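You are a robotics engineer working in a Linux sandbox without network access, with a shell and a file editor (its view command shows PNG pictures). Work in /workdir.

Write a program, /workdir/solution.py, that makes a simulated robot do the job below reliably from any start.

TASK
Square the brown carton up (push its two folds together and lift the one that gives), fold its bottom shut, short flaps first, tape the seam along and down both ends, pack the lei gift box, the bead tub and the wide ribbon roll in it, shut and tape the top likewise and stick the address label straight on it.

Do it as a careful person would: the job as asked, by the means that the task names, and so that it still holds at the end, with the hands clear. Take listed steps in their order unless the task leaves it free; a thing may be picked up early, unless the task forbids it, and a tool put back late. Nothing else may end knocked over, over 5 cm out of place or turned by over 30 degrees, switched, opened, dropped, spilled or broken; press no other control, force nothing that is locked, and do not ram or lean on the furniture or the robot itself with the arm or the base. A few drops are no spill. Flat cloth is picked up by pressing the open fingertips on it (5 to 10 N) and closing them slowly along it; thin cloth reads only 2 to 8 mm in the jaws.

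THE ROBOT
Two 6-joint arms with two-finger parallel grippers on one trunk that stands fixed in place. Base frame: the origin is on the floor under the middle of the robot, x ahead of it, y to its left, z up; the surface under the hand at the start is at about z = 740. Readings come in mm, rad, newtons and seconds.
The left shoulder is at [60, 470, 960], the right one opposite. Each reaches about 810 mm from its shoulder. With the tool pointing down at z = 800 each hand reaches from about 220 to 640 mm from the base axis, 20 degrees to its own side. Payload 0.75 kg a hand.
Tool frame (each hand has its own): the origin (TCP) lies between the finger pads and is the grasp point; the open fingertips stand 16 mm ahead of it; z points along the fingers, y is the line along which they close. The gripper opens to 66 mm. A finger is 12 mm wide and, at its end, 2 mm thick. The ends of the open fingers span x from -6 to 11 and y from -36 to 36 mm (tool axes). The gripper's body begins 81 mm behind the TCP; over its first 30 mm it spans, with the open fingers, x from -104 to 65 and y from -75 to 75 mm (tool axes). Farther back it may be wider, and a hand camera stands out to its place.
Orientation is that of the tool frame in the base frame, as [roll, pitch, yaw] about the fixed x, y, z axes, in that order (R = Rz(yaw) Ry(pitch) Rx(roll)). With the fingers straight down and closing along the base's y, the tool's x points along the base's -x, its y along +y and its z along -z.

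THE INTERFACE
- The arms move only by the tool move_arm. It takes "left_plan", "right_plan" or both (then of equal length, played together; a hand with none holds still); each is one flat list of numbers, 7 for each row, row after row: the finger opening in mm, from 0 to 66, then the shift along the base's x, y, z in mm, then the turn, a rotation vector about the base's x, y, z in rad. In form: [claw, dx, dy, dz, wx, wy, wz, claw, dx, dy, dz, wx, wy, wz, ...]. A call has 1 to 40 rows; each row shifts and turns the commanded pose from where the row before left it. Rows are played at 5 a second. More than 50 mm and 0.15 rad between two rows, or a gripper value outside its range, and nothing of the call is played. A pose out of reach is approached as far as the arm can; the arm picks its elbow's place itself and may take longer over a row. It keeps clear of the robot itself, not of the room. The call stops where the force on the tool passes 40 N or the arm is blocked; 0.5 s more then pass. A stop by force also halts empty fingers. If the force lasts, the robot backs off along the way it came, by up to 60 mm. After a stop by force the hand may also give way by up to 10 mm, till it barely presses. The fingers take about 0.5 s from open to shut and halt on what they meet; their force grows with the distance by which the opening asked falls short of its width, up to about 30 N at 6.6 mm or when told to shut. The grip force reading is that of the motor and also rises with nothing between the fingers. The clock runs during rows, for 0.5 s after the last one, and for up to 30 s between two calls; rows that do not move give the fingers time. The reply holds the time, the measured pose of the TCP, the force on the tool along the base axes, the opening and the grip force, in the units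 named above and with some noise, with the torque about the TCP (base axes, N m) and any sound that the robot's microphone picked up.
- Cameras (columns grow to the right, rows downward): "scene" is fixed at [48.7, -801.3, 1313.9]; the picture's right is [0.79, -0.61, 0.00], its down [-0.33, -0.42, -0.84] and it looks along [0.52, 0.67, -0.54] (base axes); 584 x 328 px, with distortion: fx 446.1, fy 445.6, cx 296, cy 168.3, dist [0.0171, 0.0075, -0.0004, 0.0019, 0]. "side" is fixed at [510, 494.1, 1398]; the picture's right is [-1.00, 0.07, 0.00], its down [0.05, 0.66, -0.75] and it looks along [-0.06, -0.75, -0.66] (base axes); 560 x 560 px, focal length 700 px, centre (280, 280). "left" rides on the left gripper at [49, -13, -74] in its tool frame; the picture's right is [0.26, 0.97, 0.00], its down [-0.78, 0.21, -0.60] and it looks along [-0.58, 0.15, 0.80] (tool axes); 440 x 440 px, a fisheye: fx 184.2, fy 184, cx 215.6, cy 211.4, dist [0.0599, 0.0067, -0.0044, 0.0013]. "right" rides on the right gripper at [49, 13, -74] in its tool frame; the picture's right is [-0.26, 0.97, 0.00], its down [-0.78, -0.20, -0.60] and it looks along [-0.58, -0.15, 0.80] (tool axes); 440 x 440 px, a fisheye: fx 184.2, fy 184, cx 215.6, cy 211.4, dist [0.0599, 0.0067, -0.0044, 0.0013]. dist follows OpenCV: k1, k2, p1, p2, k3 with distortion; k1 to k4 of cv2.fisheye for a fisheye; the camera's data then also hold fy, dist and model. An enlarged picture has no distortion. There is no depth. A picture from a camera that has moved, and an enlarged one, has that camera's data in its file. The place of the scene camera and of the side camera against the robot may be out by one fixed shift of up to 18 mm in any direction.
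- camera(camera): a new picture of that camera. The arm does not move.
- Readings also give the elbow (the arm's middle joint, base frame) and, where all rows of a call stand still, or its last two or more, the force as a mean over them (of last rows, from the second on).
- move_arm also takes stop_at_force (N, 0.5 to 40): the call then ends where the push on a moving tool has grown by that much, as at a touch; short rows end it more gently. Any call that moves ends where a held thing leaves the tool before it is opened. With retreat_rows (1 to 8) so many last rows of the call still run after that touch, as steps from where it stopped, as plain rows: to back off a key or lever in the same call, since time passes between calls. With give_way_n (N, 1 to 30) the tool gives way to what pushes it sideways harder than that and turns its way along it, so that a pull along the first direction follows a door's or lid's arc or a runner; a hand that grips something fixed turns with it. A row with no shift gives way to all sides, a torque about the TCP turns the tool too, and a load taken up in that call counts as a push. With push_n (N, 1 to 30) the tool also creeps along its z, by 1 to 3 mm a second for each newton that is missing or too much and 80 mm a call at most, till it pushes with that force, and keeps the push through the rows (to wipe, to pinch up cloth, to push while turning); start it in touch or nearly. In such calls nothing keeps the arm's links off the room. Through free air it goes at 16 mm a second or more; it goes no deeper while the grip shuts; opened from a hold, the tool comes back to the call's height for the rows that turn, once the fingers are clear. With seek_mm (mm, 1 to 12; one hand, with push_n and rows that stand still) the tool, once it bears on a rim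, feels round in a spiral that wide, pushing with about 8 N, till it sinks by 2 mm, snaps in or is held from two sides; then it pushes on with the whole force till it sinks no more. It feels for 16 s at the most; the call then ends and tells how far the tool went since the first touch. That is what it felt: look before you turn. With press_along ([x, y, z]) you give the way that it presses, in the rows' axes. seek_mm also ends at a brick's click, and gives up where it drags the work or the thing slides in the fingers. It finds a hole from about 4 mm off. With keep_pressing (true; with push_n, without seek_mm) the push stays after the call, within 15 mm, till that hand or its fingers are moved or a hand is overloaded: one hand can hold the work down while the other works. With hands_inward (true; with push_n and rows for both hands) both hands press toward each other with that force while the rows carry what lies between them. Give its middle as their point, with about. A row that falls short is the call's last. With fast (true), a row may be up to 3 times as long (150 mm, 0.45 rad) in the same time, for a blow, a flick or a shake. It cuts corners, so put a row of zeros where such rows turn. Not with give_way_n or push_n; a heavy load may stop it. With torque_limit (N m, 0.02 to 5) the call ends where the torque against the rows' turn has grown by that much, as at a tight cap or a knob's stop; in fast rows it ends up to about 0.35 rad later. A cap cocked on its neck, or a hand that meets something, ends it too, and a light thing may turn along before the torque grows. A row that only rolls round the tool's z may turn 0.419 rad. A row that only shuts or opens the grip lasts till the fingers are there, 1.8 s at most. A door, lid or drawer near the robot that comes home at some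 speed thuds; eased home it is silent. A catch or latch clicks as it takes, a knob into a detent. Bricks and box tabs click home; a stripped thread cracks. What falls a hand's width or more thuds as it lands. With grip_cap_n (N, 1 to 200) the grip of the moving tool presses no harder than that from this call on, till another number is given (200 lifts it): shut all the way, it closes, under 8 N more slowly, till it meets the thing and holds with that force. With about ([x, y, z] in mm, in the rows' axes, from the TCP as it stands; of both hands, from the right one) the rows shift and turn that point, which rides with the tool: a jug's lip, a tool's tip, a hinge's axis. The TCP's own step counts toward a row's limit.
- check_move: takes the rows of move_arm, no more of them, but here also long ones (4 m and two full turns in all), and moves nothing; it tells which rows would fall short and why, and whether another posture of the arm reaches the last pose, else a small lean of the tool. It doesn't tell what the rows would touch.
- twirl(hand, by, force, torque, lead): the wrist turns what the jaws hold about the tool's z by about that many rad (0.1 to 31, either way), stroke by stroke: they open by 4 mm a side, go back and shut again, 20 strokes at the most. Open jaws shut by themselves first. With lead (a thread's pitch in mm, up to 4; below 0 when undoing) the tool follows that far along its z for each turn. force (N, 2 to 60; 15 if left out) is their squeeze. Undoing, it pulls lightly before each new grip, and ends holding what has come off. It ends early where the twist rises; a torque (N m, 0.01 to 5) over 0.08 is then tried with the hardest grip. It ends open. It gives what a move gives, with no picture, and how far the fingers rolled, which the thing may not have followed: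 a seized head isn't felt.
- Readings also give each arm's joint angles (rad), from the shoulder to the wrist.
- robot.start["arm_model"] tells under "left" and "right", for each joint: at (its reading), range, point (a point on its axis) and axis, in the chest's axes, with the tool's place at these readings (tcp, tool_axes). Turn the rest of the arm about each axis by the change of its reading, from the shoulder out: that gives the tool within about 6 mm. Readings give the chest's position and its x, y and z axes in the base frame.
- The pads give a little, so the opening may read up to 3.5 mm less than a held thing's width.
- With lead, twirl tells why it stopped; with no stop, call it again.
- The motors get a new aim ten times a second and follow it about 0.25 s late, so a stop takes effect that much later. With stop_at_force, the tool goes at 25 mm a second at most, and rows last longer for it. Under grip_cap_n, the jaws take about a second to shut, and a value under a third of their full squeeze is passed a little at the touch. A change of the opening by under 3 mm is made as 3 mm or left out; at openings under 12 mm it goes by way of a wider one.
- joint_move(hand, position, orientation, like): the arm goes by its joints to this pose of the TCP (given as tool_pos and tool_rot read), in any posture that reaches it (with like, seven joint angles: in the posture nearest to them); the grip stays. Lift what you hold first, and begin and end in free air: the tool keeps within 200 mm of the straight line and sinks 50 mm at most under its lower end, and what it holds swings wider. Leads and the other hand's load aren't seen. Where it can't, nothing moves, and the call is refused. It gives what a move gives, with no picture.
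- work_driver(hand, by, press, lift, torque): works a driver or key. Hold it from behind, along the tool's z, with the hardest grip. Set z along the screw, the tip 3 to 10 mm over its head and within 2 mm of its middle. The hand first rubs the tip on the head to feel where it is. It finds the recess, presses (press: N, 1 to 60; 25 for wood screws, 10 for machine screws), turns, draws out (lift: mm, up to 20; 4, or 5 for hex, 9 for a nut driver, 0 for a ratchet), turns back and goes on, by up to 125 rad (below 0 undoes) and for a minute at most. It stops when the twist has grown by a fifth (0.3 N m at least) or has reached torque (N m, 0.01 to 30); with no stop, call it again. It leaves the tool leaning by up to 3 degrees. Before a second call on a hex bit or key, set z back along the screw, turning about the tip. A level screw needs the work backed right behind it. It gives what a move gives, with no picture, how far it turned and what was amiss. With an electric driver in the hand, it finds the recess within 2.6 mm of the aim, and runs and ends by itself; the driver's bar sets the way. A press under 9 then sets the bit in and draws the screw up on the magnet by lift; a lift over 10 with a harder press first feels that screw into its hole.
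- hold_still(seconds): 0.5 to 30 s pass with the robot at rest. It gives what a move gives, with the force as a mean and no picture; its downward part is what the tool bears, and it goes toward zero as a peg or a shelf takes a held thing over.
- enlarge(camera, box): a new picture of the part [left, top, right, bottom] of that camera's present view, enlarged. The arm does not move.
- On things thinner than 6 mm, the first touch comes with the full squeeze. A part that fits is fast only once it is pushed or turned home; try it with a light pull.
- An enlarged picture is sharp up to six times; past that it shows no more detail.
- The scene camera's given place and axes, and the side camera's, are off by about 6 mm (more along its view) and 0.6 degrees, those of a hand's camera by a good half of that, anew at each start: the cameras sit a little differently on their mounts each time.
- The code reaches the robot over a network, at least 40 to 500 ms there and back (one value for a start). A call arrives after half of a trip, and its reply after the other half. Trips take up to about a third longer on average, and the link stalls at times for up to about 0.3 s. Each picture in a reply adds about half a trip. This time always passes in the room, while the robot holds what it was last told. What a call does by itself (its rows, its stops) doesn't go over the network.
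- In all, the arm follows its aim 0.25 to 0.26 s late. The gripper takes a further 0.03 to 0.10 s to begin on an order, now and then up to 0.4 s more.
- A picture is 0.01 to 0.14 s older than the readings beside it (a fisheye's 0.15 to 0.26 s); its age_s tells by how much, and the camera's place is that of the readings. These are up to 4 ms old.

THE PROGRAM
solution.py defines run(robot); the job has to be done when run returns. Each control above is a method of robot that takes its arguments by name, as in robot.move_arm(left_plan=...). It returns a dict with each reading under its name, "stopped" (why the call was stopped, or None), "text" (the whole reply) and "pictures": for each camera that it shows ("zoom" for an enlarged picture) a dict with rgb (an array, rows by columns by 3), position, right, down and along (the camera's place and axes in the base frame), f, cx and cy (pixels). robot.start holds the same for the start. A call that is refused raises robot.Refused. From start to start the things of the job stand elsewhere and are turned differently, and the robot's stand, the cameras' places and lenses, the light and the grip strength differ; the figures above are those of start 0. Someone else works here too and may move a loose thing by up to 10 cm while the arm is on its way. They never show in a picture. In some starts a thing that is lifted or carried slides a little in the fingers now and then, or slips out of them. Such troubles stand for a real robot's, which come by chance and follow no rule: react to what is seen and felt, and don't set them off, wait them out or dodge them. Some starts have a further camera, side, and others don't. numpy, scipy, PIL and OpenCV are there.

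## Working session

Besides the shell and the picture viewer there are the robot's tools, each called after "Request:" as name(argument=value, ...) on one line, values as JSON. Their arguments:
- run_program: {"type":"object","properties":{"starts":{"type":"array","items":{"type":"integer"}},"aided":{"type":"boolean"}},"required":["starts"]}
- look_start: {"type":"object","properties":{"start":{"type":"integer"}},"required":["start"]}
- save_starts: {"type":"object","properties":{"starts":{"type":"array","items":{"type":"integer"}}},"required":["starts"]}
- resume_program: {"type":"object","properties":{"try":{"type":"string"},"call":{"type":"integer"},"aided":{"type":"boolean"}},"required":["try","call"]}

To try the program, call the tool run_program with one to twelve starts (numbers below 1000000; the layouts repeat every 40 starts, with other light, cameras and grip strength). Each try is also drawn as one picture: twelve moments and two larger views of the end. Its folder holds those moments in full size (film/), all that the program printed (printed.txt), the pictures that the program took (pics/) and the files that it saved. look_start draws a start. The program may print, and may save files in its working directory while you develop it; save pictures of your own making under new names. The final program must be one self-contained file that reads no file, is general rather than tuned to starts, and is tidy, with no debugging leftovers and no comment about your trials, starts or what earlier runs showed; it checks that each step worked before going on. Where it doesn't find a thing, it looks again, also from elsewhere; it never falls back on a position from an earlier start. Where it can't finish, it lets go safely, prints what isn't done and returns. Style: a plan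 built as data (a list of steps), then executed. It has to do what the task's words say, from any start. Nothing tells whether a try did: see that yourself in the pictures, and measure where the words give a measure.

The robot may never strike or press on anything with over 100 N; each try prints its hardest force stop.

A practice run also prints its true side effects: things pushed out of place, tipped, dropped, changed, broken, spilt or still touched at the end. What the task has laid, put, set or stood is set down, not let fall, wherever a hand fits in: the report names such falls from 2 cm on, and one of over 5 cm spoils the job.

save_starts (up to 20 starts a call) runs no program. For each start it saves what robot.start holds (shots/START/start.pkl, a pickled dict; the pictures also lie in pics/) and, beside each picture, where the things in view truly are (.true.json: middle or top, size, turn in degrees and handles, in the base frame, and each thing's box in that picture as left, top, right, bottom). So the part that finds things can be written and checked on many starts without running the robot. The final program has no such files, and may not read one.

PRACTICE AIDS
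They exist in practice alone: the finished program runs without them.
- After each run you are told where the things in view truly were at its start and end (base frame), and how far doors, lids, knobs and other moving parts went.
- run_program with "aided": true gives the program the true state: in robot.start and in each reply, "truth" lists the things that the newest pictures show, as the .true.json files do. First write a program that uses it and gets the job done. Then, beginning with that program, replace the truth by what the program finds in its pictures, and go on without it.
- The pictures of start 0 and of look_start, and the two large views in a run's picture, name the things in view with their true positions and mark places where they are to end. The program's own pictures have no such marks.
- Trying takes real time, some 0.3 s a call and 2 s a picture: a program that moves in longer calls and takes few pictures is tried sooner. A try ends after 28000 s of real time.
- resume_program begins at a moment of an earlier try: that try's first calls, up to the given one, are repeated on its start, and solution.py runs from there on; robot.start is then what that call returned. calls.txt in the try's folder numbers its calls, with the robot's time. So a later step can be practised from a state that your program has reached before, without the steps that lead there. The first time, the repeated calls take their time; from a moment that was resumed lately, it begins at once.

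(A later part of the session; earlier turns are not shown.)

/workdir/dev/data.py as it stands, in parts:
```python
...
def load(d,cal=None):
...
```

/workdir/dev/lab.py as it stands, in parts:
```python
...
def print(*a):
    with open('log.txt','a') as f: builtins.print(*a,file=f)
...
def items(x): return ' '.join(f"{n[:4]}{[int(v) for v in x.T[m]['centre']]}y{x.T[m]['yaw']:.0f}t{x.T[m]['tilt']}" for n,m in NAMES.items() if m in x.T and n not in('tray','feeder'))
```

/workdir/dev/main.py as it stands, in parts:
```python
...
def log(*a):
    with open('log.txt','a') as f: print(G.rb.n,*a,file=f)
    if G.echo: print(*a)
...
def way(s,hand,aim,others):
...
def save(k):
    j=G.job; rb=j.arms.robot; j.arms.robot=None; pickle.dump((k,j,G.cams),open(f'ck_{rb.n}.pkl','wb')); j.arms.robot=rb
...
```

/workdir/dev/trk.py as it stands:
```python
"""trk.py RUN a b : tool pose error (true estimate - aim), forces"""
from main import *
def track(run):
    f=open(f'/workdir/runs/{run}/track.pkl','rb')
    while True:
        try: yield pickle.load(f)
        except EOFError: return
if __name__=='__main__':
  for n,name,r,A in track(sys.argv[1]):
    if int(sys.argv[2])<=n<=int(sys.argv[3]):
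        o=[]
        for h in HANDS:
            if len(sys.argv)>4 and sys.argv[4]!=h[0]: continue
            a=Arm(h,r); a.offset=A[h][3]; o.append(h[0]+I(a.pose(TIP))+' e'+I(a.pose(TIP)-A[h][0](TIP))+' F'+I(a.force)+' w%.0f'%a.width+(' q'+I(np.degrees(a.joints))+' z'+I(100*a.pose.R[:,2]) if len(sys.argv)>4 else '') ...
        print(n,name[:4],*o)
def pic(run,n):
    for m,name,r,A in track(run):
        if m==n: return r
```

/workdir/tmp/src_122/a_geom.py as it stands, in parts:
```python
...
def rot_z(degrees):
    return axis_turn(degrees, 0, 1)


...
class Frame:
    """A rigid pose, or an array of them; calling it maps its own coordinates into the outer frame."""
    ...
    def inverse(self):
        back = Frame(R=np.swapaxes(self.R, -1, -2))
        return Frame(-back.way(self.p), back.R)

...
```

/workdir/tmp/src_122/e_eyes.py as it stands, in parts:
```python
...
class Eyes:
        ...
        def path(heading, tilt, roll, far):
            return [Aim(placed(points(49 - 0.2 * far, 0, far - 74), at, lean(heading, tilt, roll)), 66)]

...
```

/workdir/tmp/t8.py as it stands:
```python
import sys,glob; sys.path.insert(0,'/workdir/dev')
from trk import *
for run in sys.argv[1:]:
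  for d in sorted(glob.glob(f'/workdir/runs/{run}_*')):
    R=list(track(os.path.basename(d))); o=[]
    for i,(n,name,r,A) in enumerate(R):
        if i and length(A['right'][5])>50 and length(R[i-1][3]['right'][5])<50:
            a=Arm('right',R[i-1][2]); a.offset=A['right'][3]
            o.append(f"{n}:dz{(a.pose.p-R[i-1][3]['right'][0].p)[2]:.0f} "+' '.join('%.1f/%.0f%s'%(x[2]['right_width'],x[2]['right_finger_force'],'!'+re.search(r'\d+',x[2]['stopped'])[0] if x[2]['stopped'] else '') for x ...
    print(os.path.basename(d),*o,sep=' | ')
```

```bash
cd /workdir; for d in runs/122_*; do echo "# ${d#runs/122_}"; grep -h "TROUBLE\|STOP\|SOUND\|END\|ABORT\|GAVE\|CRASH\|astray\|refused" $d/log.txt | sed 's/; the commanded pose is now.*one//; s/a move ended early: stopped in row//; s/(the readings are from after the stop)//' | cut -c1-190; done
```

```text
# start14
240 STOP stopped in row 4 (left hand): the held thing left the tool
326 STOP stopped in row 10 (right hand): the held thing left the tool
327 TROUBLE  10 (right hand): the held thing left the tool ['tape:895', 'take_gun:798', 'move:208', 'play:217', 'after_stop:239'] 
725 STOP stopped in row 10 (right hand): the held thing left the tool
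776 STOP stopped in row 4 (right hand): the force on the tool passed its limit at 44 N (the readings are from after the
777 TROUBLE  4 (right hand): the force on the tool passed its limit at 44 N  ['tape:895', 'take_gun:794', 'grip_gun:742', 'move:208', 'play:217', 'after_stop:239'] 
800 TROUBLE the gun was not where it had been ['tape:895', 'take_gun:794', 'grip_gun:739', 'confirm:308'] 
834 STOP stopped in row 16 (right hand): the held thing left the tool
835 TROUBLE  16 (right hand): the held thing left the tool ['tape:895', 'take_gun:798', 'move:208', 'play:217', 'after_stop:239'] 
995    refused left
1030 END t2454 13:12
# start16
596 TROUBLE there is no free place on the table ['fold_short_flaps:537', 'ready:329', 'bring:319', 'spot:79', 'best_spot:241'] 
606 TROUBLE there is no free place on the table ['fold_short_flaps:537', 'ready:329', 'bring:319', 'spot:79', 'best_spot:241'] 
630 TROUBLE there is no free place on the table ['fold_short_flaps:537', 'ready:329', 'bring:319', 'spot:79', 'best_spot:241'] 
676 TROUBLE the flap is not in the fingers ['fold_far_flap:591', 'bend:573', 'pinch:157'] 
711 TROUBLE the flap is not in the fingers ['fold_far_flap:591', 'bend:573', 'pinch:157'] 
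748 TROUBLE the flap is not in the fingers ['fold_far_flap:591', 'bend:573', 'pinch:157'] 
786 TROUBLE the flap is not in the fingers ['fold_far_flap:591', 'bend:573', 'pinch:157'] 
824 TROUBLE the flap is not in the fingers ['fold_far_flap:591', 'bend:573', 'pinch:157'] 
825 ABORT
# start17
143 STOP stopped in row 14 (right hand): the force on the tool passed its limit at 40 N (the readings are from after th
144 TROUBLE  14 (right hand): the force on the tool passed its limit at 40 N  ['square:440', 'prise:409', 'move:208', 'play:217', 'after_stop:239'] 
269 STOP stopped in row 11 (right hand): the held thing left the tool
673 STOP stopped in row 16 (left hand): the held thing left the tool
869 END t1865 13:03
# start18
307 STOP stopped in row 4 (right hand): the held thing left the tool
312 TROUBLE the gun is not in the hand ['tape:895', 'take_gun:800', 'gun_in_hand:406'] 
592 TROUBLE the ribbon roll was not where it had been ['pack:722', 'transfer:669', 'confirm:308'] 
629 STOP stopped in row 5 (right hand): the held thing left the tool
630 TROUBLE  5 (right hand): the held thing left the tool ['pack:722', 'transfer:683', 'set_down:654', 'travel:294', 'move:208', 'play:217', 'after_stop:239'] 
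745 STOP stopped in row 14 (right hand): the held thing left the tool
955 END t2056 13:07
# start19
240 STOP stopped in row 4 (left hand): the held thing left the tool
413 TROUBLE the tape has a gap ['tape:908'] 
654 STOP stopped in row 16 (left hand): the held thing left the tool
751 TROUBLE the gun has slid in the fingers ['tape:901', 'roll:864'] 
783 STOP stopped in row 6 (right hand): the held thing left the tool
784 TROUBLE  6 (right hand): the held thing left the tool ['tape:896', 'travel:294', 'move:208', 'play:217', 'after_stop:239'] 
843 TROUBLE the gun's handle is not in the fingers ['tape:891', 'shift_gun:774', 'grip_gun:744'] 
857 TROUBLE the gun's handle is not in the fingers ['tape:891', 'shift_gun:774', 'grip_gun:744'] 
870 TROUBLE the gun's handle is not in the fingers ['tape:891', 'shift_gun:774', 'grip_gun:744'] 
885 TROUBLE the gun's handle is not in the fingers ['tape:891', 'shift_gun:774', 'grip_gun:744'] 
898 TROUBLE the gun's handle is not in the fingers ['tape:891', 'shift_gun:774', 'grip_gun:744'] 
899 ABORT
# start21
239 STOP stopped in row 11 (right hand): the held thing left the tool
597 STOP stopped in row 11 (right hand): the held thing left the tool
791 TROUBLE the label is still on its backing ['take_label:950'] 
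814 STOP stopped in row 5 (left hand): the held thing left the tool
820 TROUBLE the label is still on its backing ['take_label:950'] 
879 END t1885 13:03
# start22
247 STOP stopped in row 7 (left hand): the held thing left the tool
396 TROUBLE the gun has slid in the fingers ['tape:901', 'roll:864'] 
511 TROUBLE the gun has slid in the fingers ['tape:901', 'roll:864'] 
628 TROUBLE the gun has slid in the fingers ['tape:901', 'roll:864'] 
688 TROUBLE the gun has slid in the fingers ['tape:901', 'roll:864'] 
775 TROUBLE the gun has slid in the fingers ['tape:901', 'roll:864'] 
892 TROUBLE the gun has slid in the fingers ['tape:901', 'roll:864'] 
1263 STOP stopped in row 31 (left hand): the held thing left the tool
1483 END t2888 13:28
# start23
223 STOP stopped in row 11 (right hand): the held thing left the tool
291 STOP stopped in row 16 (right hand): the held thing left the tool
292 TROUBLE  16 (right hand): the held thing left the tool ['tape:895', 'take_gun:798', 'move:208', 'play:217', 'after_stop:239'] 
663 STOP stopped in row 10 (right hand): the held thing left the tool
805 STOP stopped in row 5 (right hand): the held thing left the tool
806 TROUBLE  5 (right hand): the held thing left the tool ['tape:906', 'lay_gun_down:811', 'move:208', 'play:217', 'after_stop:239'] 
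890 END t2016 13:05
# start24
521 STOP stopped in row 2 (right hand): the force on the tool passed its limit at 42 N (the readings are from after the
522 TROUBLE  2 (right hand): the force on the tool passed its limit at 42 N  ['pack:722', 'transfer:683', 'set_down:658', 'move:208', 'play:217', 'after_stop:239'] 
851    refused left
886 END t2061 13:07
# start26
525 TROUBLE the gift box was not where it had been ['pack:722', 'transfer:669', 'confirm:308'] 
881 END t1871 13:03
# start28
402 TROUBLE the tape has a gap ['tape:908'] 
577 STOP stopped in row 4 (right hand): the held thing left the tool
578 TROUBLE  4 (right hand): the held thing left the tool ['pack:722', 'transfer:682', 'move:208', 'play:217', 'after_stop:239'] 
675 STOP stopped in row 16 (right hand): the held thing left the tool
866    refused left
901 END t2012 13:07
# start29
636 STOP stopped in row 15 (right hand): the held thing left the tool
838 END t1804 13:03
```

```bash
cd /workdir; python3 tmp/t8.py 122 | cut -c1-250; cat > tmp/t11.py <<'E'
import sys,re
# compact roll log: run a b
run,a,b=sys.argv[1],int(sys.argv[2]),int(sys.argv[3]); held=''
for l in open(f'/workdir/runs/{run}/log.txt'):
    w=l.split()
    if not w[0].isdigit() or not a<=int(w[0])<=b: continue
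    if w[1]=='held': held=w[2]+' '+w[3]+' '+(w[4] if len(w)>4 else '')
    elif w[1]=='roll': print(w[0],'at',w[2],'miss',w[3],'lead',w[4],'felt',w[5],'held',held)
    elif w[1] in('appr','TROUBLE','tape','spot') : print(l.strip()[:110])
E
python3 tmp/t11.py 122_start22 300 400; python3 tmp/t11.py 122_start22 490 512;  python3 tmp/t11.py 122_start22 660 690
```

```text
122_start14 | 326:dz2 22.1/10 7.8/0!10 0.0/2 | 367:dz-2 22.1/9 21.9/10 21.9/33 | 834:dz-2 22.1/10 10.1/0!16 0.0/18 | 877:dz-3 22.1/10 21.9/10 21.9/32
122_start16 | 290:dz-0 22.1/10 21.8/11 21.8/33
122_start17 | 347:dz1 22.1/10 21.8/10 21.8/33 | 730:dz-1 22.1/10 21.8/10 21.8/32
122_start18 | 307:dz-1 26.1/10 21.9/10!4 21.9/10 | 335:dz-1 21.9/10 21.9/10 21.9/32 | 814:dz-1 22.2/10 21.9/10 21.9/33
122_start19 | 310:dz-0 21.9/12 21.9/12 21.9/22 | 711:dz-1 21.9/11 21.9/12 21.9/23 | 779:dz1 22.3/12 21.9/12 21.9/22
122_start21 | 307:dz-1 22.0/10 21.8/9 21.7/31 | 678:dz0 21.8/10 21.8/10 21.7/31
122_start22 | 315:dz-2 22.0/10 22.0/12 22.0/20 | 424:dz-2 22.0/10 22.0/13 22.0/21 | 540:dz-2 22.0/11 22.0/10 22.0/21 | 657:dz-1 22.0/10 22.0/12 22.0/21 | 714:dz-2 22.0/13 22.0/12 22.0/21 | 803:dz-2 22.0/11 22.0/11 22.0/21 | 920:dz-1 22.0/10 22.0/12 2
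122_start23 | 291:dz-2 21.9/10 13.3/0!16 0.0/14 | 334:dz-2 22.1/9 21.9/10 21.8/32 | 722:dz-1 22.1/9 21.9/10 21.8/32
122_start24 | 309:dz-0 22.0/12 22.0/12 21.7/30 | 733:dz0 22.0/12 22.0/12 21.7/30
122_start26 | 297:dz-2 21.8/12 21.8/11 21.8/27 | 737:dz-2 21.8/11 21.8/11 21.8/27
122_start28 | 305:dz-2 21.8/12 21.8/12 21.8/22 | 746:dz0 21.8/10 21.8/11 21.8/21
122_start29 | 308:dz-2 22.0/10 21.8/10 21.6/33 | 694:dz-2 21.8/10 21.8/10 21.6/32
307    spot bring (364,-172,-47,0) s0.4 1s
324   appr (359,-168,-47) a85 (50,100,59,95) q0.94 err(-4,5,0,0) a(89) B(51,92,53,92) T(?,?,-1,1)
328 at (139,12) miss (-3,-4,-2) lead (0,0,0) felt (0,0,0) held (136,35,135) q0.95 err(1,0,2)(0,-2,3)
331 at (125,12) miss (6,2,3) lead (-2,0,0) felt (0,0,0) held (138,32,136) q0.95 err(1,1,2)(1,-1,3)
334 at (125,30) miss (1,4,15) lead (-2,1,0) felt (-6,0,0) held (143,15,136) q0.93 err(1,2,2)(1,1,2)
337 at (125,44) miss (-1,5,8) lead (-2,1,-1) felt (-7,0,0) held (145,7,135) q0.94 err(1,3,1)(1,1,1)
340 at (126,72) miss (2,-2,-2) lead (-2,2,0) felt (-6,0,0) held (146,10,135) q0.94 err(0,3,-1)(0,2,0)
343 at (93,72) miss (5,-5,-3) lead (-2,0,0) felt (-6,0,0) held (142,14,137) q0.96 err(2,2,0)(2,2,1)
346 at (93,72) miss (4,0,1) lead (0,0,0) felt (-6,0,0) held (142,15,138) q0.96 err(1,3,-1)(1,3,0)
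349 at (93,64) miss (5,-2,2) lead (2,0,1) felt (-6,0,0) held (136,28,139) q0.96 err(2,0,1)(-2,-1,2)
352 at (60,64) miss (9,7,0) lead (-2,2,1) felt (-6,0,-1) held (141,33,133) q0.98 err(2,1,1)(-1,0,1)
355 at (30,64) miss (4,5,-2) lead (0,2,1) felt (-6,0,-1) held (143,36,130) q0.98 err(1,2,1)(0,0,2)
363   appr (355,-172,-43) a85 (90,90,90,90) q0.92 err(-5,-4,0,3) a(89) B(90,92,90,92) T(2,?,?,1)
367 at (-20,64) miss (4,8,-1) lead (1,3,1) felt (-6,0,0) held (150,36,121) q0.97 err(1,0,1)(-1,0,3)
370 at (-20,64) miss (1,7,-2) lead (3,1,1) felt (-6,0,1) held (152,38,116) q0.97 err(1,1,2)(0,0,3)
373 at (-65,64) miss (-1,5,-1) lead (3,3,1) felt (-6,0,2) held (156,34,110) q0.96 err(1,1,3)(0,1,3)
376 at (-103,64) miss (-1,5,0) lead (4,1,1) felt (-6,0,3) held (160,34,106) q0.96 err(2,1,2)(1,1,3)
379 at (-133,68) miss (4,3,3) lead (3,0,1) felt (-6,0,3) held (163,35,104) q0.97 err(4,2,0)(3,3,0)
382 at (-133,40) miss (-3,4,1) lead (5,0,2) felt (-6,0,3) held (164,34,102) q0.97 err(3,2,0)(3,3,1)
389   appr (363,-162,-45) a85 (90,90,90,90) q0.96 err(-2,5,0,0) a(89) B(90,92,90,92) T(?,?,-1,1)
393 at (-125,40) miss (-1,14,9) lead (3,2,3) felt (-6,0,3) held (168,49,84) q0.95 err(9,3,2)(-2,1,-1)
396 at (-125,40) miss (9,28,8) lead (3,1,0) felt (-5,0,3) held (177,61,49) q0.95 err(7,2,1)(4,2,2)
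396 TROUBLE the gun has slid in the fingers ['tape:901', 'roll:864']
494   appr (370,-157,-42) a85 (90,90,90,90) q0.96 err(1,0,0,0) a(88) B(90,93,90,92) T(?,?,0,1)
498 at (-125,40) miss (2,24,21) lead (5,4,4) felt (6,0,1) held (151,59,101) q0.95 err(7,4,2)(-3,0,0)
501 at (-125,40) miss (5,10,6) lead (5,3,2) felt (3,0,1) held (154,67,89) q0.96 err(5,4,0)(-3,2,0)
504 at (-125,40) miss (2,11,5) lead (5,3,1) felt (-1,0,1) held (160,71,77) q0.97 err(6,2,1)(2,2,1)
508 at (-125,40) miss (3,6,4) lead (5,2,2) felt (-3,0,1) held (162,73,69) q0.97 err(5,3,0)(0,2,1)
511 at (-125,4) miss (7,25,2) lead (5,1,4) felt (-6,0,1) held (172,74,42) q0.97 err(3,1,0)(4,3,0)
511 TROUBLE the gun has slid in the fingers ['tape:901', 'roll:864']
666   appr (362,-151,-42) a85 (90,90,90,90) q0.93 err(-4,3,0,0) a(88) B(90,95,90,92) T(?,?,?,1)
670 at (139,12) miss (7,-2,-1) lead (0,0,0) felt (0,0,0) held (132,33,138) q0.95 err(2,0,2)(0,-2,3)
673 at (139,12) miss (1,0,-1) lead (4,-1,0) felt (0,0,0) held (132,33,138) q0.95 err(2,0,2)(1,-3,4)
676 at (125,12) miss (-3,1,6) lead (5,-1,0) felt (0,0,0) held (133,28,141) q0.94 err(2,1,0)(1,0,1)
679 at (125,30) miss (0,4,11) lead (5,0,-1) felt (3,0,0) held (137,15,140) q0.93 err(1,1,0)(1,0,1)
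682 at (125,44) miss (-2,12,6) lead (5,0,-1) felt (3,0,0) held (144,5,130) q0.90 err(2,0,0)(0,-3,2)
685 at (125,44) miss (-3,15,4) lead (5,0,-2) felt (5,0,0) held (152,-1,116) q0.95 err(3,-3,5)(-1,-7,6)
688 at (125,44) miss (-2,8,2) lead (5,0,-1) felt (8,0,0) held (156,-5,108) q0.93 err(2,-5,6)(-3,-11,9)
688 TROUBLE the gun has slid in the fingers ['tape:901', 'roll:864']
```

```bash
cd /workdir && cat > tmp/t12.py <<'E'
import sys,glob; sys.path.insert(0,'/workdir/dev')
from trk import *
def V(s): return np.array([float(x) for x in s.strip('()').split(',')])
def tapings(run):
    d=f'/workdir/runs/{run}'; TR={n:(r,A) for n,name,r,A in track(run)}; out=[]; box=None; cur=None
    for l in open(d+'/log.txt'):
        w=l.split()
        if len(w)<3 or not w[0].isdigit(): continue
        n=int(w[0])
        if w[1]=='spot' and w[2]=='bring': c=V(w[3]); box=Frame((*c[:2],0),rot_z(c[2]))
        if w[1]=='width': cur=None
        if w[1]=='held':
            held=V(w[2]); r,A=TR[n-1]; a=Arm('right',r); a.offset=A['right'][3]
            if cur is None: cur=dict(run=run,n=n,F=r['right_finger_force'],h0=held,S=[]); out.append(cur)
        if w[1]=='roll':
            T=pickle.load(open(f'{d}/f{n:04d}.pkl','rb'))['T'].get('red tape gun')
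            P=box.inverse()@a.pose; cur['S'].append(dict(n=n,at=tuple(V(w[2])),h=P(cur['h0'])[1],r=P(held)[1],held=held,P=P,T=T,box=box,w=a.width,F=box.inverse().way(a.force)))
    return out
if __name__=='__main__':
    ALL=[t for run in sys.argv[1:] for d in sorted(glob.glob(f'/workdir/runs/{run}_*')) for t in tapings(os.path.basename(d)) if t['S']]
    pickle.dump(ALL,open('/workdir/tmp/tapings.pkl','wb'))
    for t in sorted(ALL,key=lambda t:t['F']):
        last={s['at']:s for s in t['S']}
        print(t['run'][2:3],t['run'][9:],t['n'],'F%.0f'%t['F'],'n%d'%len(t['S']),' '.join('%d/%d'%(round(s['h']-s['r']),round(s['r'])) for k,s in last.items() if k in[(125,12),(125,44),(93,64),(30,64),(-20,64),(-103,64),(-133,40),(-125,40),(-125,4)]))
    print(ALL[0]['S'][0]['T'])
E
python3 tmp/t12.py 120 122
```

```text
0 13 333 F20 n60 -22/2 -13/1 -26/1 -20/0 -20/-4 -19/0 -18/-3 -16/-1 -14/-1
2 22 318 F21 n18 -3/-1 4/-3 -6/3 5/-5 21/-7 33/-5 39/-5 82/-29
2 22 427 F21 n20 -2/0 -1/2 -1/-3 0/1 1/-2 2/0 6/-3 60/-5 85/-25
2 22 543 F21 n21 -2/-6 10/-6 1/-5 7/1 7/1 11/-1 10/3 57/-2 67/-14
0 12 306 F21 n13 1/-3 4/3 -2/-1 0/-1 -1/0 3/-3
2 22 806 F21 n22 -5/-3 7/-7 1/-6 3/1 2/0 3/-3 5/-1 47/-6 89/-24
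2 22 1324 F21 n23 0/-3 0/4 -8/2 -6/-4 -2/-5 2/-1 2/-1 27/-6 42/-4
2 22 660 F21 n7 -1/0 37/-7
2 22 923 F21 n18 -1/0 3/1 -4/-2 -4/1 -4/-1 -2/-1 -2/1 -1/-4 -1/0
2 22 717 F21 n14 -4/-2 15/-5 14/-6 27/-5 32/-5 65/-34
2 28 308 F22 n18 0/0 0/2 0/-2 -2/1 -1/0 -1/-1 -2/0 -4/1 -5/2
2 19 313 F22 n20 -1/-1 -3/0 -2/-2 -2/0 -1/-4 1/1 0/1 38/-2 38/-1
2 28 749 F22 n20 1/-2 4/-1 -3/2 -3/0 -1/-4 -3/1 -1/-3 0/-2 2/-3
2 19 714 F23 n10 0/-2 19/-1 21/-4
0 6 334 F24 n37 0/-4 3/-1 0/-1 0/-1 1/0 4/-5 3/-1 2/-2 7/-6
2 26 740 F26 n18 2/-5 9/-5 -2/0 -2/0 -1/-2 -1/1 0/-1 2/-3 6/-4
0 2 326 F27 n20 -15/1 -16/2 -17/-3 -14/-1 -15/2 -15/0 -13/-2 -14/-2 -13/-2
2 26 300 F27 n20 0/-2 2/-3 -3/1 -1/0 -2/1 -3/2 -3/1 2/-4 0/2
0 4 337 F29 n15 1/-2 2/2 4/-3 4/-3 3/0 8/-1 9/-1
0 0 302 F29 n38 -13/0 -8/-5 -16/-2 -15/1 -14/-2 -11/-4 -9/-2 -14/1 -15/0
0 7 383 F29 n41 -6/-4 -6/2 -8/-4 -5/0 -5/-3 -6/4 -4/6 -8/6 -9/4
2 24 736 F29 n19 -1/-3 4/0 -3/-1 -2/-1 -2/3 0/-2 0/0 0/-3 2/0
2 24 312 F30 n17 0/0 -1/-1 2/-3 -2/4 -1/-2 -1/0 1/-2 2/-5 3/2
2 21 310 F31 n17 2/-2 0/-1 -2/1 -3/3 1/-6 1/2 1/-1 0/0 1/-1
2 21 681 F32 n18 2/-2 5/-5 0/0 0/2 3/-4 3/-2 0/2 0/0 2/0
2 29 697 F32 n19 -1/-2 4/-2 -4/4 -4/0 0/4 5/1 4/-1 -1/5 -1/1
0 9 314 F32 n34 -1/-4 0/-2 -3/0 -2/1 -2/-2 -3/6 -2/0 -1/-1 -1/-2
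2 29 311 F32 n18 4/-3 4/-1 -1/4 3/-3 4/-1 2/2 2/1 3/-4 3/1
0 3 297 F32 n19 -2/-1 1/-4 -3/1 -2/-2 -1/-5 0/1 1/-1 1/-3 0/2
2 23 725 F32 n17 -1/-3 0/1 1/-4 -1/3 -1/2 2/0 -1/4 0/1 -1/2
0 11 300 F32 n17 1/-2 3/-3 0/-3 1/1 1/0 0/1 1/-1 1/-2 0/-1
2 14 370 F32 n18 -2/-1 -2/-1 -3/-1 0/-2 0/0 3/-1 1/2 0/0 2/0
2 23 337 F32 n17 0/-2 0/0 -1/-4 -1/1 -4/0 1/-3 -2/2 1/-5 -1/3
0 5 295 F32 n16 -7/-3 -4/-2 6/-7
2 14 880 F33 n18 -1/-3 3/-1 -2/-2 -1/3 -1/0 -1/1 0/-2 1/-4 2/-2
0 1 325 F33 n35 -3/-2 -3/1 -5/-1 -4/2 -3/-1 0/2 0/-4 3/-6 1/0
2 18 817 F33 n19 2/-2 4/-1 -2/2 0/2 0/0 2/0 0/0 12/-5 15/-4
2 17 350 F33 n17 2/-4 3/-1 3/-3 1/0 1/-1 1/-3 1/-1 3/-2 3/0
2 18 338 F33 n17 -1/-1 -1/0 -1/0 -2/0 0/-3 1/-1 0/-1 7/-8 5/1
2 17 733 F33 n17 -1/-2 1/0 -2/-1 -2/0 -3/2 0/0 1/-2 -1/2 0/1
2 16 293 F33 n17 0/-1 0/1 2/-2 0/1 0/0 0/1 2/-3 2/-2 2/1
{'name': 'red tape gun', 'centre': [534.0, -403.0, 904.0], 'size': [307.0, 125.0, 58.0], 'yaw': 124.0, 'tilt': 90, 'foot_top_z': [769.0, 1039.0], 'handles': [[573.0, -460.0, 969.0]]}
```

```bash
cd /workdir; cat > tmp/t13.py <<'E'
import sys; sys.path.insert(0,'/workdir/tmp')
from t12 import *
ALL=pickle.load(open('/workdir/tmp/tapings.pkl','rb'))
for t in sorted(ALL,key=lambda t:t['F']):
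    if t['run'][:3]!='122' or not (t['F']<24 or t['run'][-2:] in('18','17')): continue
    ap=[]
    for l in open(f"/workdir/runs/{t['run']}/log.txt"):
        w=l.split()
        if len(w)>6 and w[1]=='appr' and t['n']<int(w[0])<=t['S'][-1]['n']:
            c=V(w[2]); e=V(w[6][3:]) if w[6][:3]=='err' else np.zeros(4); b=t['S'][0]['box']
            ap.append(I([*b.inverse()(vec(*(c[:2]-e[:2]),0))[:2],c[2]-e[3]-b.yaw])+('' if w[6][:3]=='err' else '?'))
    f=lambda keys:' '.join('%d/%d/%d'%(round(s['h']),round(s['r']),s['held'][1]) for s in t['S'] if s['at'] in keys)
    print(t['run'][9:],t['n'],'F%.0f'%t['F'],I([*b.p[:2],b.yaw]),*ap,'\n   S',f([(139,12)]),'|',f([(125,12),(125,30),(125,44)]),'  E',f([(-133,40)]),'|',f([(-125,40)]),'|',f([(-125,4)]))
E
python3 tmp/t13.py
```

```text
22 318 F21 (364,-172,-47) (0,-1,0) (-6,0,1) (-3,4,2) 
   S 1/5/35 | -3/-1/32 -2/-4/15 1/-3/7   E 34/-5/34 | 38/-15/49 53/-29/61 | 
22 427 F21 (359,-161,-45) (6,-1,0) (7,0,0) (4,10,3) 
   S -1/1/35 | -3/0/31 -2/-5/16 1/2/9   E 3/-3/34 | 7/-24/59 32/-9/67 43/-11/71 55/-5/73 | 60/-25/74
22 543 F21 (362,-150,-42) (6,0,0) (4,0,0) (7,1,0) 
   S 0/5/33 | -7/-6/30 -1/-6/9 4/-6/3   E 14/3/34 | 9/-24/58 34/-17/67 54/-2/73 | 53/-14/76
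22 806 F21 (364,-151,-42) (7,0,0) (6,0,0) (10,5,-1) 
   S -3/2/34 | -9/-3/26 -6/-8/10 0/-7/3   E 4/-1/34 | 6/-23/61 31/-9/66 41/-6/74 | 46/-11/76 62/-8/58 65/-24/61
22 1324 F21 (371,-178,-51) (-5,-1,0) (-4,0,0) (-6,-1,1) 
   S 2/4/35 | -4/-3/31 1/-4/15 4/4/8   E 1/-1/34 | 1/-7/61 7/-15/71 22/-6/78 | 27/-10/83 38/-4/88
22 660 F21 (362,-151,-43) (5,1,1) 
   S 2/2/33 1/1/33 | -1/0/28 0/-3/15 3/-11/5 15/-14/-1 30/-7/-5   E  |  | 
22 923 F21 (367,-152,-43) (5,1,0) (5,2,0) (5,5,0) 
   S -2/-1/35 | -1/0/33 0/-4/21 4/1/14   E -1/1/35 | -5/-4/50 | -1/0/54
22 717 F21 (363,-152,-43) (6,0,1) (4,1,1) 
   S -3/3/34 | -6/-2/26 -2/-7/8 4/-4/5 10/-5/4   E  |  | 
28 308 F22 (359,-158,-42) (-4,-9,0) (-5,-8,1) (-5,-6,1) 
   S -1/-1/34 | 0/0/32 -1/-3/19 2/2/14   E -3/0/34 | -3/1/52 | -3/2/50
19 313 F22 (347,-158,-44) (1,-4,-1) (-4,-1,-1) (-1,-1,-1) 
   S -2/-1/34 | -2/-1/32 -3/-1/25 -3/0/17   E 1/1/35 | 1/-20/57 23/-11/60 35/-2/63 | 37/-1/64
28 749 F22 (378,-173,-46) (-6,-9,-1) (-7,-9,-1) (-7,-9,-1) 
   S 1/0/32 | 0/-2/28 1/-3/16 3/-1/14   E -4/-3/33 | -2/-2/44 | -1/-3/52
19 714 F23 (373,-181,-51) (-1,-4,0) 
   S 2/4/34 | -2/-2/25 0/-6/9 6/-11/7 18/-1/6   E  |  | 
18 817 F33 (360,-180,-53) (-3,0,0) (-2,0,0) (-5,0,0) 
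   S -3/-4/34 | 0/-2/33 1/-3/29 3/-1/29   E 0/-2/40 0/0/40 | 0/-10/54 8/-5/58 | 11/-4/59
17 350 F33 (358,-168,-45) (-1,-3,-1) (-5,-1,0) (-7,1,0) 
   S -3/-3/32 | -2/-4/31 2/-2/28 3/-1/28   E 0/-1/31 | 1/-2/36 | 2/0/38
18 338 F33 (336,-167,-43) (4,1,0) (1,1,0) (2,3,1) 
   S -1/1/34 | -2/-1/33 -2/0/28 -1/0/29   E -1/-1/37 | -1/-8/42 | 6/1/42
17 733 F33 (373,-179,-50) (-7,-1,-1) (-6,-2,-1) (-8,0,-1) 
   S -2/-1/34 | -3/-2/30 -1/-2/27 0/0/27   E -1/-2/32 | 1/2/37 | 0/1/41
```

```bash
cd /workdir && cat > tmp/t14.py <<'E'
import sys; sys.path.insert(0,'/workdir/tmp')
from t12 import *
ALL=pickle.load(open('/workdir/tmp/tapings.pkl','rb'))
def ang(s,h):
    d=s['P'].way(h-vec(8,0,2)); return np.degrees(np.arctan2(-d[2],abs(d[0]))), d[1]
for t in sorted(ALL,key=lambda t:t['F']):
    if t['run'][:3]!='122': continue
    o=[t['run'][9:],t['n'],'F%.0f'%t['F'],I(t['h0'])]
    for key in((125,30),(-125,40)):
        S=[s for s in t['S'] if s['at']==key]
        if S:
            s=S[0]; p=t['S'][t['S'].index(s)-1] if False else [x for x in t['S'] if x['n']<s['n']][-1]
            o+=['| el%.0f lat%.0f'%ang(s,t['h0']),'pry%d sw%d'%(s['held'][1]-t['h0'][1],(s['h']-s['r'])-(p['h']-p['r'])),'w%.1f'%s['w'],'F'+I(s['F'])]
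    print(*o)
E
python3 tmp/t14.py; grep -h " tape (" runs/122_start{19,28}/log.txt | cut -c1-120; python3 tmp/t11.py 122_start28 300 402
```

```text
22 318 F21 (140,33,134) | el21 lat-8 pry-18 sw4 w23.0 F(10,3,-6) | el19 lat-9 pry16 sw13 w23.2 F(-11,6,-6)
22 427 F21 (137,32,135) | el21 lat-9 pry-16 sw5 w23.2 F(6,1,-7) | el20 lat-12 pry27 sw24 w24.0 F(-8,4,-6)
22 543 F21 (141,34,136) | el21 lat-9 pry-25 sw6 w23.5 F(5,1,-7) | el20 lat-11 pry24 sw22 w23.8 F(-3,0,-6)
22 806 F21 (140,34,134) | el21 lat-8 pry-24 sw7 w23.5 F(5,1,-7) | el20 lat-13 pry27 sw23 w24.0 F(-8,4,-6)
22 1324 F21 (132,35,139) | el20 lat-6 pry-20 sw5 w23.2 F(6,1,-7) | el24 lat-2 pry26 sw6 w24.5 F(-9,2,-6)
22 660 F21 (132,32,138) | el20 lat-12 pry-17 sw3 w23.0 F(6,1,-7)
22 923 F21 (134,31,138) | el21 lat-10 pry-10 sw5 w23.0 F(8,3,-7) | el20 lat-5 pry19 sw1 w23.0 F(-7,1,-5)
22 717 F21 (141,34,133) | el21 lat-11 pry-26 sw9 w23.8 F(7,2,-7)
28 308 F22 (129,32,143) | el21 lat-9 pry-13 sw1 w22.8 F(8,2,-6) | el20 lat-3 pry20 sw-1 w23.2 F(-11,3,-6)
19 313 F22 (140,33,132) | el21 lat-7 pry-8 sw-1 w22.3 F(10,3,-6) | el19 lat-11 pry24 sw20 w23.7 F(-10,5,-6)
28 749 F22 (121,32,147) | el21 lat-6 pry-16 sw2 w23.2 F(10,3,-7) | el21 lat-3 pry12 sw0 w22.4 F(-11,4,-6)
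19 714 F23 (144,33,132) | el21 lat-10 pry-24 sw5 w23.0 F(11,4,-7)
26 740 F26 (126,32,143) | el21 lat-6 pry-7 sw3 w22.4 F(11,3,-7) | el22 lat-7 pry8 sw2 w22.1 F(-10,3,-6)
26 300 F27 (128,34,144) | el21 lat-4 pry-13 sw0 w22.4 F(7,1,-7) | el20 lat-5 pry6 sw4 w22.1 F(-10,3,-6)
24 736 F29 (135,33,141) | el22 lat-5 pry-5 sw5 w22.0 F(10,3,-7) | el24 lat-3 pry6 sw0 w22.0 F(-14,4,-6)
24 312 F30 (133,32,139) | el21 lat-7 pry0 sw0 w22.0 F(7,1,-8) | el20 lat-4 pry9 sw1 w22.4 F(-15,4,-6)
21 310 F31 (124,34,147) | el20 lat-4 pry-5 sw-1 w21.7 F(7,0,-7) | el21 lat-1 pry2 sw0 w21.8 F(-10,2,-6)
21 681 F32 (123,34,150) | el21 lat-1 pry-4 sw1 w21.8 F(11,2,-7) | el24 lat-4 pry3 sw0 w21.8 F(-13,4,-6)
29 697 F32 (124,33,145) | el21 lat-4 pry-4 sw3 w21.8 F(10,3,-7) | el22 lat-7 pry5 sw-4 w22.0 F(-13,3,-6)
29 311 F32 (123,33,147) | el21 lat-5 pry-3 sw0 w21.8 F(10,3,-6) | el20 lat-2 pry9 sw1 w21.8 F(-15,4,-5)
23 725 F32 (122,34,148) | el21 lat-3 pry-7 sw3 w21.9 F(8,1,-7) | el35 lat-5 pry10 sw1 w22.3 F(-2,-3,-3)
14 370 F32 (138,33,139) | el22 lat-5 pry-3 sw0 w21.9 F(7,1,-7) | el19 lat-3 pry5 sw-1 w22.1 F(-14,3,-6)
23 337 F32 (128,32,148) | el22 lat-2 pry-3 sw1 w21.8 F(7,0,-7) | el19 lat-3 pry10 sw3 w22.1 F(-14,5,-5)
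14 880 F33 (136,34,136) | el21 lat-6 pry-6 sw2 w21.9 F(10,3,-7) | el24 lat-6 pry6 sw1 w22.1 F(-14,4,-6)
18 817 F33 (139,33,133) | el20 lat-14 pry-4 sw2 w21.9 F(9,2,-7) | el26 lat-12 pry21 sw9 w22.5 F(-7,1,-3)
17 350 F33 (120,30,153) | el22 lat-2 pry-2 sw2 w21.8 F(8,2,-6) | el19 lat1 pry6 sw1 w21.8 F(-14,4,-5)
18 338 F33 (142,33,131) | el21 lat-12 pry-5 sw0 w21.9 F(6,0,-7) | el20 lat-6 pry9 sw6 w21.9 F(-13,3,-5)
17 733 F33 (125,30,149) | el22 lat-4 pry-3 sw1 w21.8 F(10,2,-7) | el23 lat-4 pry7 sw-1 w21.8 F(-8,0,-2)
16 293 F33 (136,31,136) | el22 lat-7 pry-4 sw0 w21.8 F(9,2,-7) | el20 lat-4 pry5 sw0 w21.8 F(-13,4,-6)
413    tape (76,71,68,69,70,78,81,85,90,89,93,96,95,99,118,111,11,90,73,75)
425    tape (89,73,71,70,72,78,85,89,91,96,100,105,103,107,121,115,20,109,71,70)
769    tape (0,-1,0,-1,0,0,2,-1,0,4,14,73,99,105,-1,0,-1,92,68,67)
402    tape (41,28,18,15,16,26,37,48,53,60,69,90,108,113,111,111,109,119,112,67)
414    tape (76,64,57,52,57,63,73,80,86,90,92,93,99,105,115,113,113,118,94,66)
846    tape (55,47,48,56,63,72,76,82,84,87,89,88,89,107,94,88,85,110,83,78)
314   appr (357,-159,-41) a87 (53,92,64,92) q0.93 err(7,3,0,1) a(89) B(50,91,53,92) T(1,?,?,0)
318 at (139,12) miss (4,1,0) lead (0,0,0) felt (0,0,0) held (129,34,144) q0.95 err(11,7,-1)(11,5,0)
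321 at (125,12) miss (5,1,1) lead (2,2,0) felt (0,0,0) held (131,32,145) q0.94 err(9,10,-2)(10,9,-2)
324 at (125,30) miss (0,3,12) lead (2,1,-1) felt (-5,0,0) held (133,19,146) q0.95 err(10,8,-2)(10,7,-3)
327 at (125,44) miss (-3,-1,6) lead (2,3,-1) felt (-4,0,0) held (130,14,145) q0.94 err(11,6,1)(9,2,2)
330 at (126,72) miss (-2,-4,-1) lead (2,3,1) felt (-1,0,0) held (129,14,145) q0.94 err(10,5,2)(6,2,3)
333 at (93,72) miss (13,-1,-5) lead (1,1,1) felt (-1,0,0) held (128,26,145) q0.95 err(9,7,1)(8,5,3)
336 at (93,72) miss (3,4,3) lead (4,1,2) felt (-1,0,0) held (131,24,146) q0.96 err(10,8,-1)(10,7,0)
339 at (93,64) miss (3,2,1) lead (5,3,2) felt (-1,0,0) held (130,35,145) q0.96 err(9,7,-1)(8,6,1)
342 at (60,64) miss (-1,-3,2) lead (1,4,2) felt (-1,0,-1) held (129,34,146) q0.96 err(11,7,-2)(9,7,-1)
345 at (30,64) miss (2,-1,2) lead (1,3,2) felt (-1,0,-2) held (130,35,147) q0.96 err(10,7,-3)(9,7,-2)
353   appr (354,-155,-40) a87 (90,90,90,90) q0.89 err(4,5,0,1) a(88) B(90,91,90,92) T(2,?,?,0)
357 at (-20,64) miss (4,0,2) lead (2,2,2) felt (-1,0,-3) held (131,35,147) q0.97 err(10,8,-5)(10,8,-3)
360 at (-65,64) miss (-3,0,2) lead (5,1,2) felt (-1,0,-4) held (132,35,148) q0.96 err(11,8,-5)(10,8,-5)
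363 at (-103,64) miss (-1,1,2) lead (3,1,2) felt (-1,0,-5) held (133,35,149) q0.96 err(10,7,-6)(9,8,-6)
366 at (-133,68) miss (2,0,-1) lead (3,1,2) felt (-1,0,-6) held (134,33,150) q0.97 err(9,4,-3)(7,4,-4)
369 at (-133,40) miss (-1,0,2) lead (6,1,1) felt (-1,0,-6) held (132,34,150) q0.96 err(7,3,-4)(5,3,-4)
376   appr (357,-155,-41) a87 (90,90,90,90) q0.98 err(6,4,0,0) a(88) B(90,91,90,92) T(1,?,?,0)
380 at (-125,40) miss (2,-1,13) lead (4,2,3) felt (-1,0,-6) held (129,52,148) q0.96 err(8,4,-3)(6,3,-4)
383 at (-125,4) miss (0,-3,6) lead (4,3,0) felt (-3,0,-6) held (127,50,148) q0.91 err(8,3,-2)(5,3,-5)
386 at (-131,4) miss (-3,-1,-3) lead (4,2,6) felt (-2,0,-6) held (128,51,147) q0.95 err(7,3,-2)(5,3,-4)
402    tape (41,28,18,15,16,26,37,48,53,60,69,90,108,113,111,111,109,119,112,67)
402 TROUBLE the tape has a gap ['tape:908']
```

```bash
cd /workdir; awk '$1>=745' runs/122_start19/log.txt | grep -v "held\|near\|see \|roll" | cut -c1-150 | awk '/gun \(/{c++; if(c>6 && c%1==0 && $1==p) next; p=$1} {print}' | head -40; ls runs/122_start19/p0[78]*.png | tr '\n' ' '
```

```text
769   plac (372,-181,-50) a90 (90,90,90,90) q0.96 err(3,1,0,1) a(90) B(?,90,?,90) T(90,93,90,94)
769   plac (372,-182,-51) a90 (82,90,83,91) q0.97 err(3,-1,0,0) a(90) B(?,90,?,90) T(90,93,90,94)
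769    tape (0,-1,0,-1,0,0,2,-1,0,4,14,73,99,105,-1,0,-1,92,68,67)
769    spot bring (372,-181,-50,0) s2.0 1s
773   gun (435,-678) (1) q0.93 err(5,3,0,1,0)
778    width 22.3
800   gun (321,-823) (-118) q0.24 err(14,-56,2,-37,176)
800   gun (312,-765) (99)(1,0,-10) q0.65 err(5,2,0,0,176)
800    tight tip_over right (20,0,-15,180) 1 (39,10,-3,7)
817   gun (331,-814) (-92) q0.37 err(11,-39,-20,-13,90)
817   gun (327,-772) (103)(4,-9,0) q0.86 err(7,3,0,2,90)
817   gun (326,-772) (103)(4,-9,0) q0.86 err(6,3,0,2,90)
834   gun (348,-748) (125) q0.71 err(4,3,-12,5,12)
838   gun (343,-749) (122) q0.87 err(-1,2,-12,2,12)
843 TROUBLE the gun's handle is not in the fingers ['tape:891', 'shift_gun:774', 'grip_gun:744'] 
853   gun (346,-751) (123) q0.89 err(1,3,-11,2,10)
857 TROUBLE the gun's handle is not in the fingers ['tape:891', 'shift_gun:774', 'grip_gun:744'] 
867   gun (349,-753) (123) q0.89 err(1,3,-11,2,10)
870 TROUBLE the gun's handle is not in the fingers ['tape:891', 'shift_gun:774', 'grip_gun:744'] 
880   gun (351,-756) (123) q0.88 err(1,3,-11,1,10)
885 TROUBLE the gun's handle is not in the fingers ['tape:891', 'shift_gun:774', 'grip_gun:744'] 
895   gun (352,-760) (124) q0.88 err(1,1,-11,1,10)
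898 TROUBLE the gun's handle is not in the fingers ['tape:891', 'shift_gun:774', 'grip_gun:744'] 
899 ABORT
runs/122_start19/p0752.png runs/122_start19/p0785.png runs/122_start19/p0806.png runs/122_start19/p0823.png runs/122_start19/p0844.png runs/122_start19/p0858.png runs/122_start19/p0871.png runs/122_start19/p0886.png runs/122_start19/p0899.png 
```

```bash
cd /workdir && python3 - <<'E'
from PIL import Image
d='runs/122_start19/'
ims=[Image.open(d+f) for f in('f0800.jpg','f0817.jpg','f0834.jpg')]
ims=[i.crop((i.width-440,0,i.width,440)) for i in ims]+[Image.open(d+'f0853.jpg')]
W=Image.new('RGB',(880,700))
for k,i in enumerate(ims): W.paste(i.crop((0,0,440,350)),(440*(k%2),350*(k//2)))
W.save('tmp/m.png')
E
python3 dev/trk.py 122_start19 839 842 r
```

```text
839 move r(381,-776,790) e(1,-1,1) F(0,1,1) w60 q(-44,31,97,-1,52,13) z(1,0,-100)
840 move r(377,-776,788) e(-2,-1,-1) F(-1,1,1) w60 q(-44,31,97,-1,53,14) z(-1,0,-100)
841 move r(378,-775,787) e(-1,0,-2) F(0,0,0) w60 q(-44,31,97,-1,53,13) z(0,0,-100)
842 move r(381,-777,759) e(2,-1,10) F(-5,4,19) w60 q(-44,35,98,-1,48,14) z(1,-1,-100)
```

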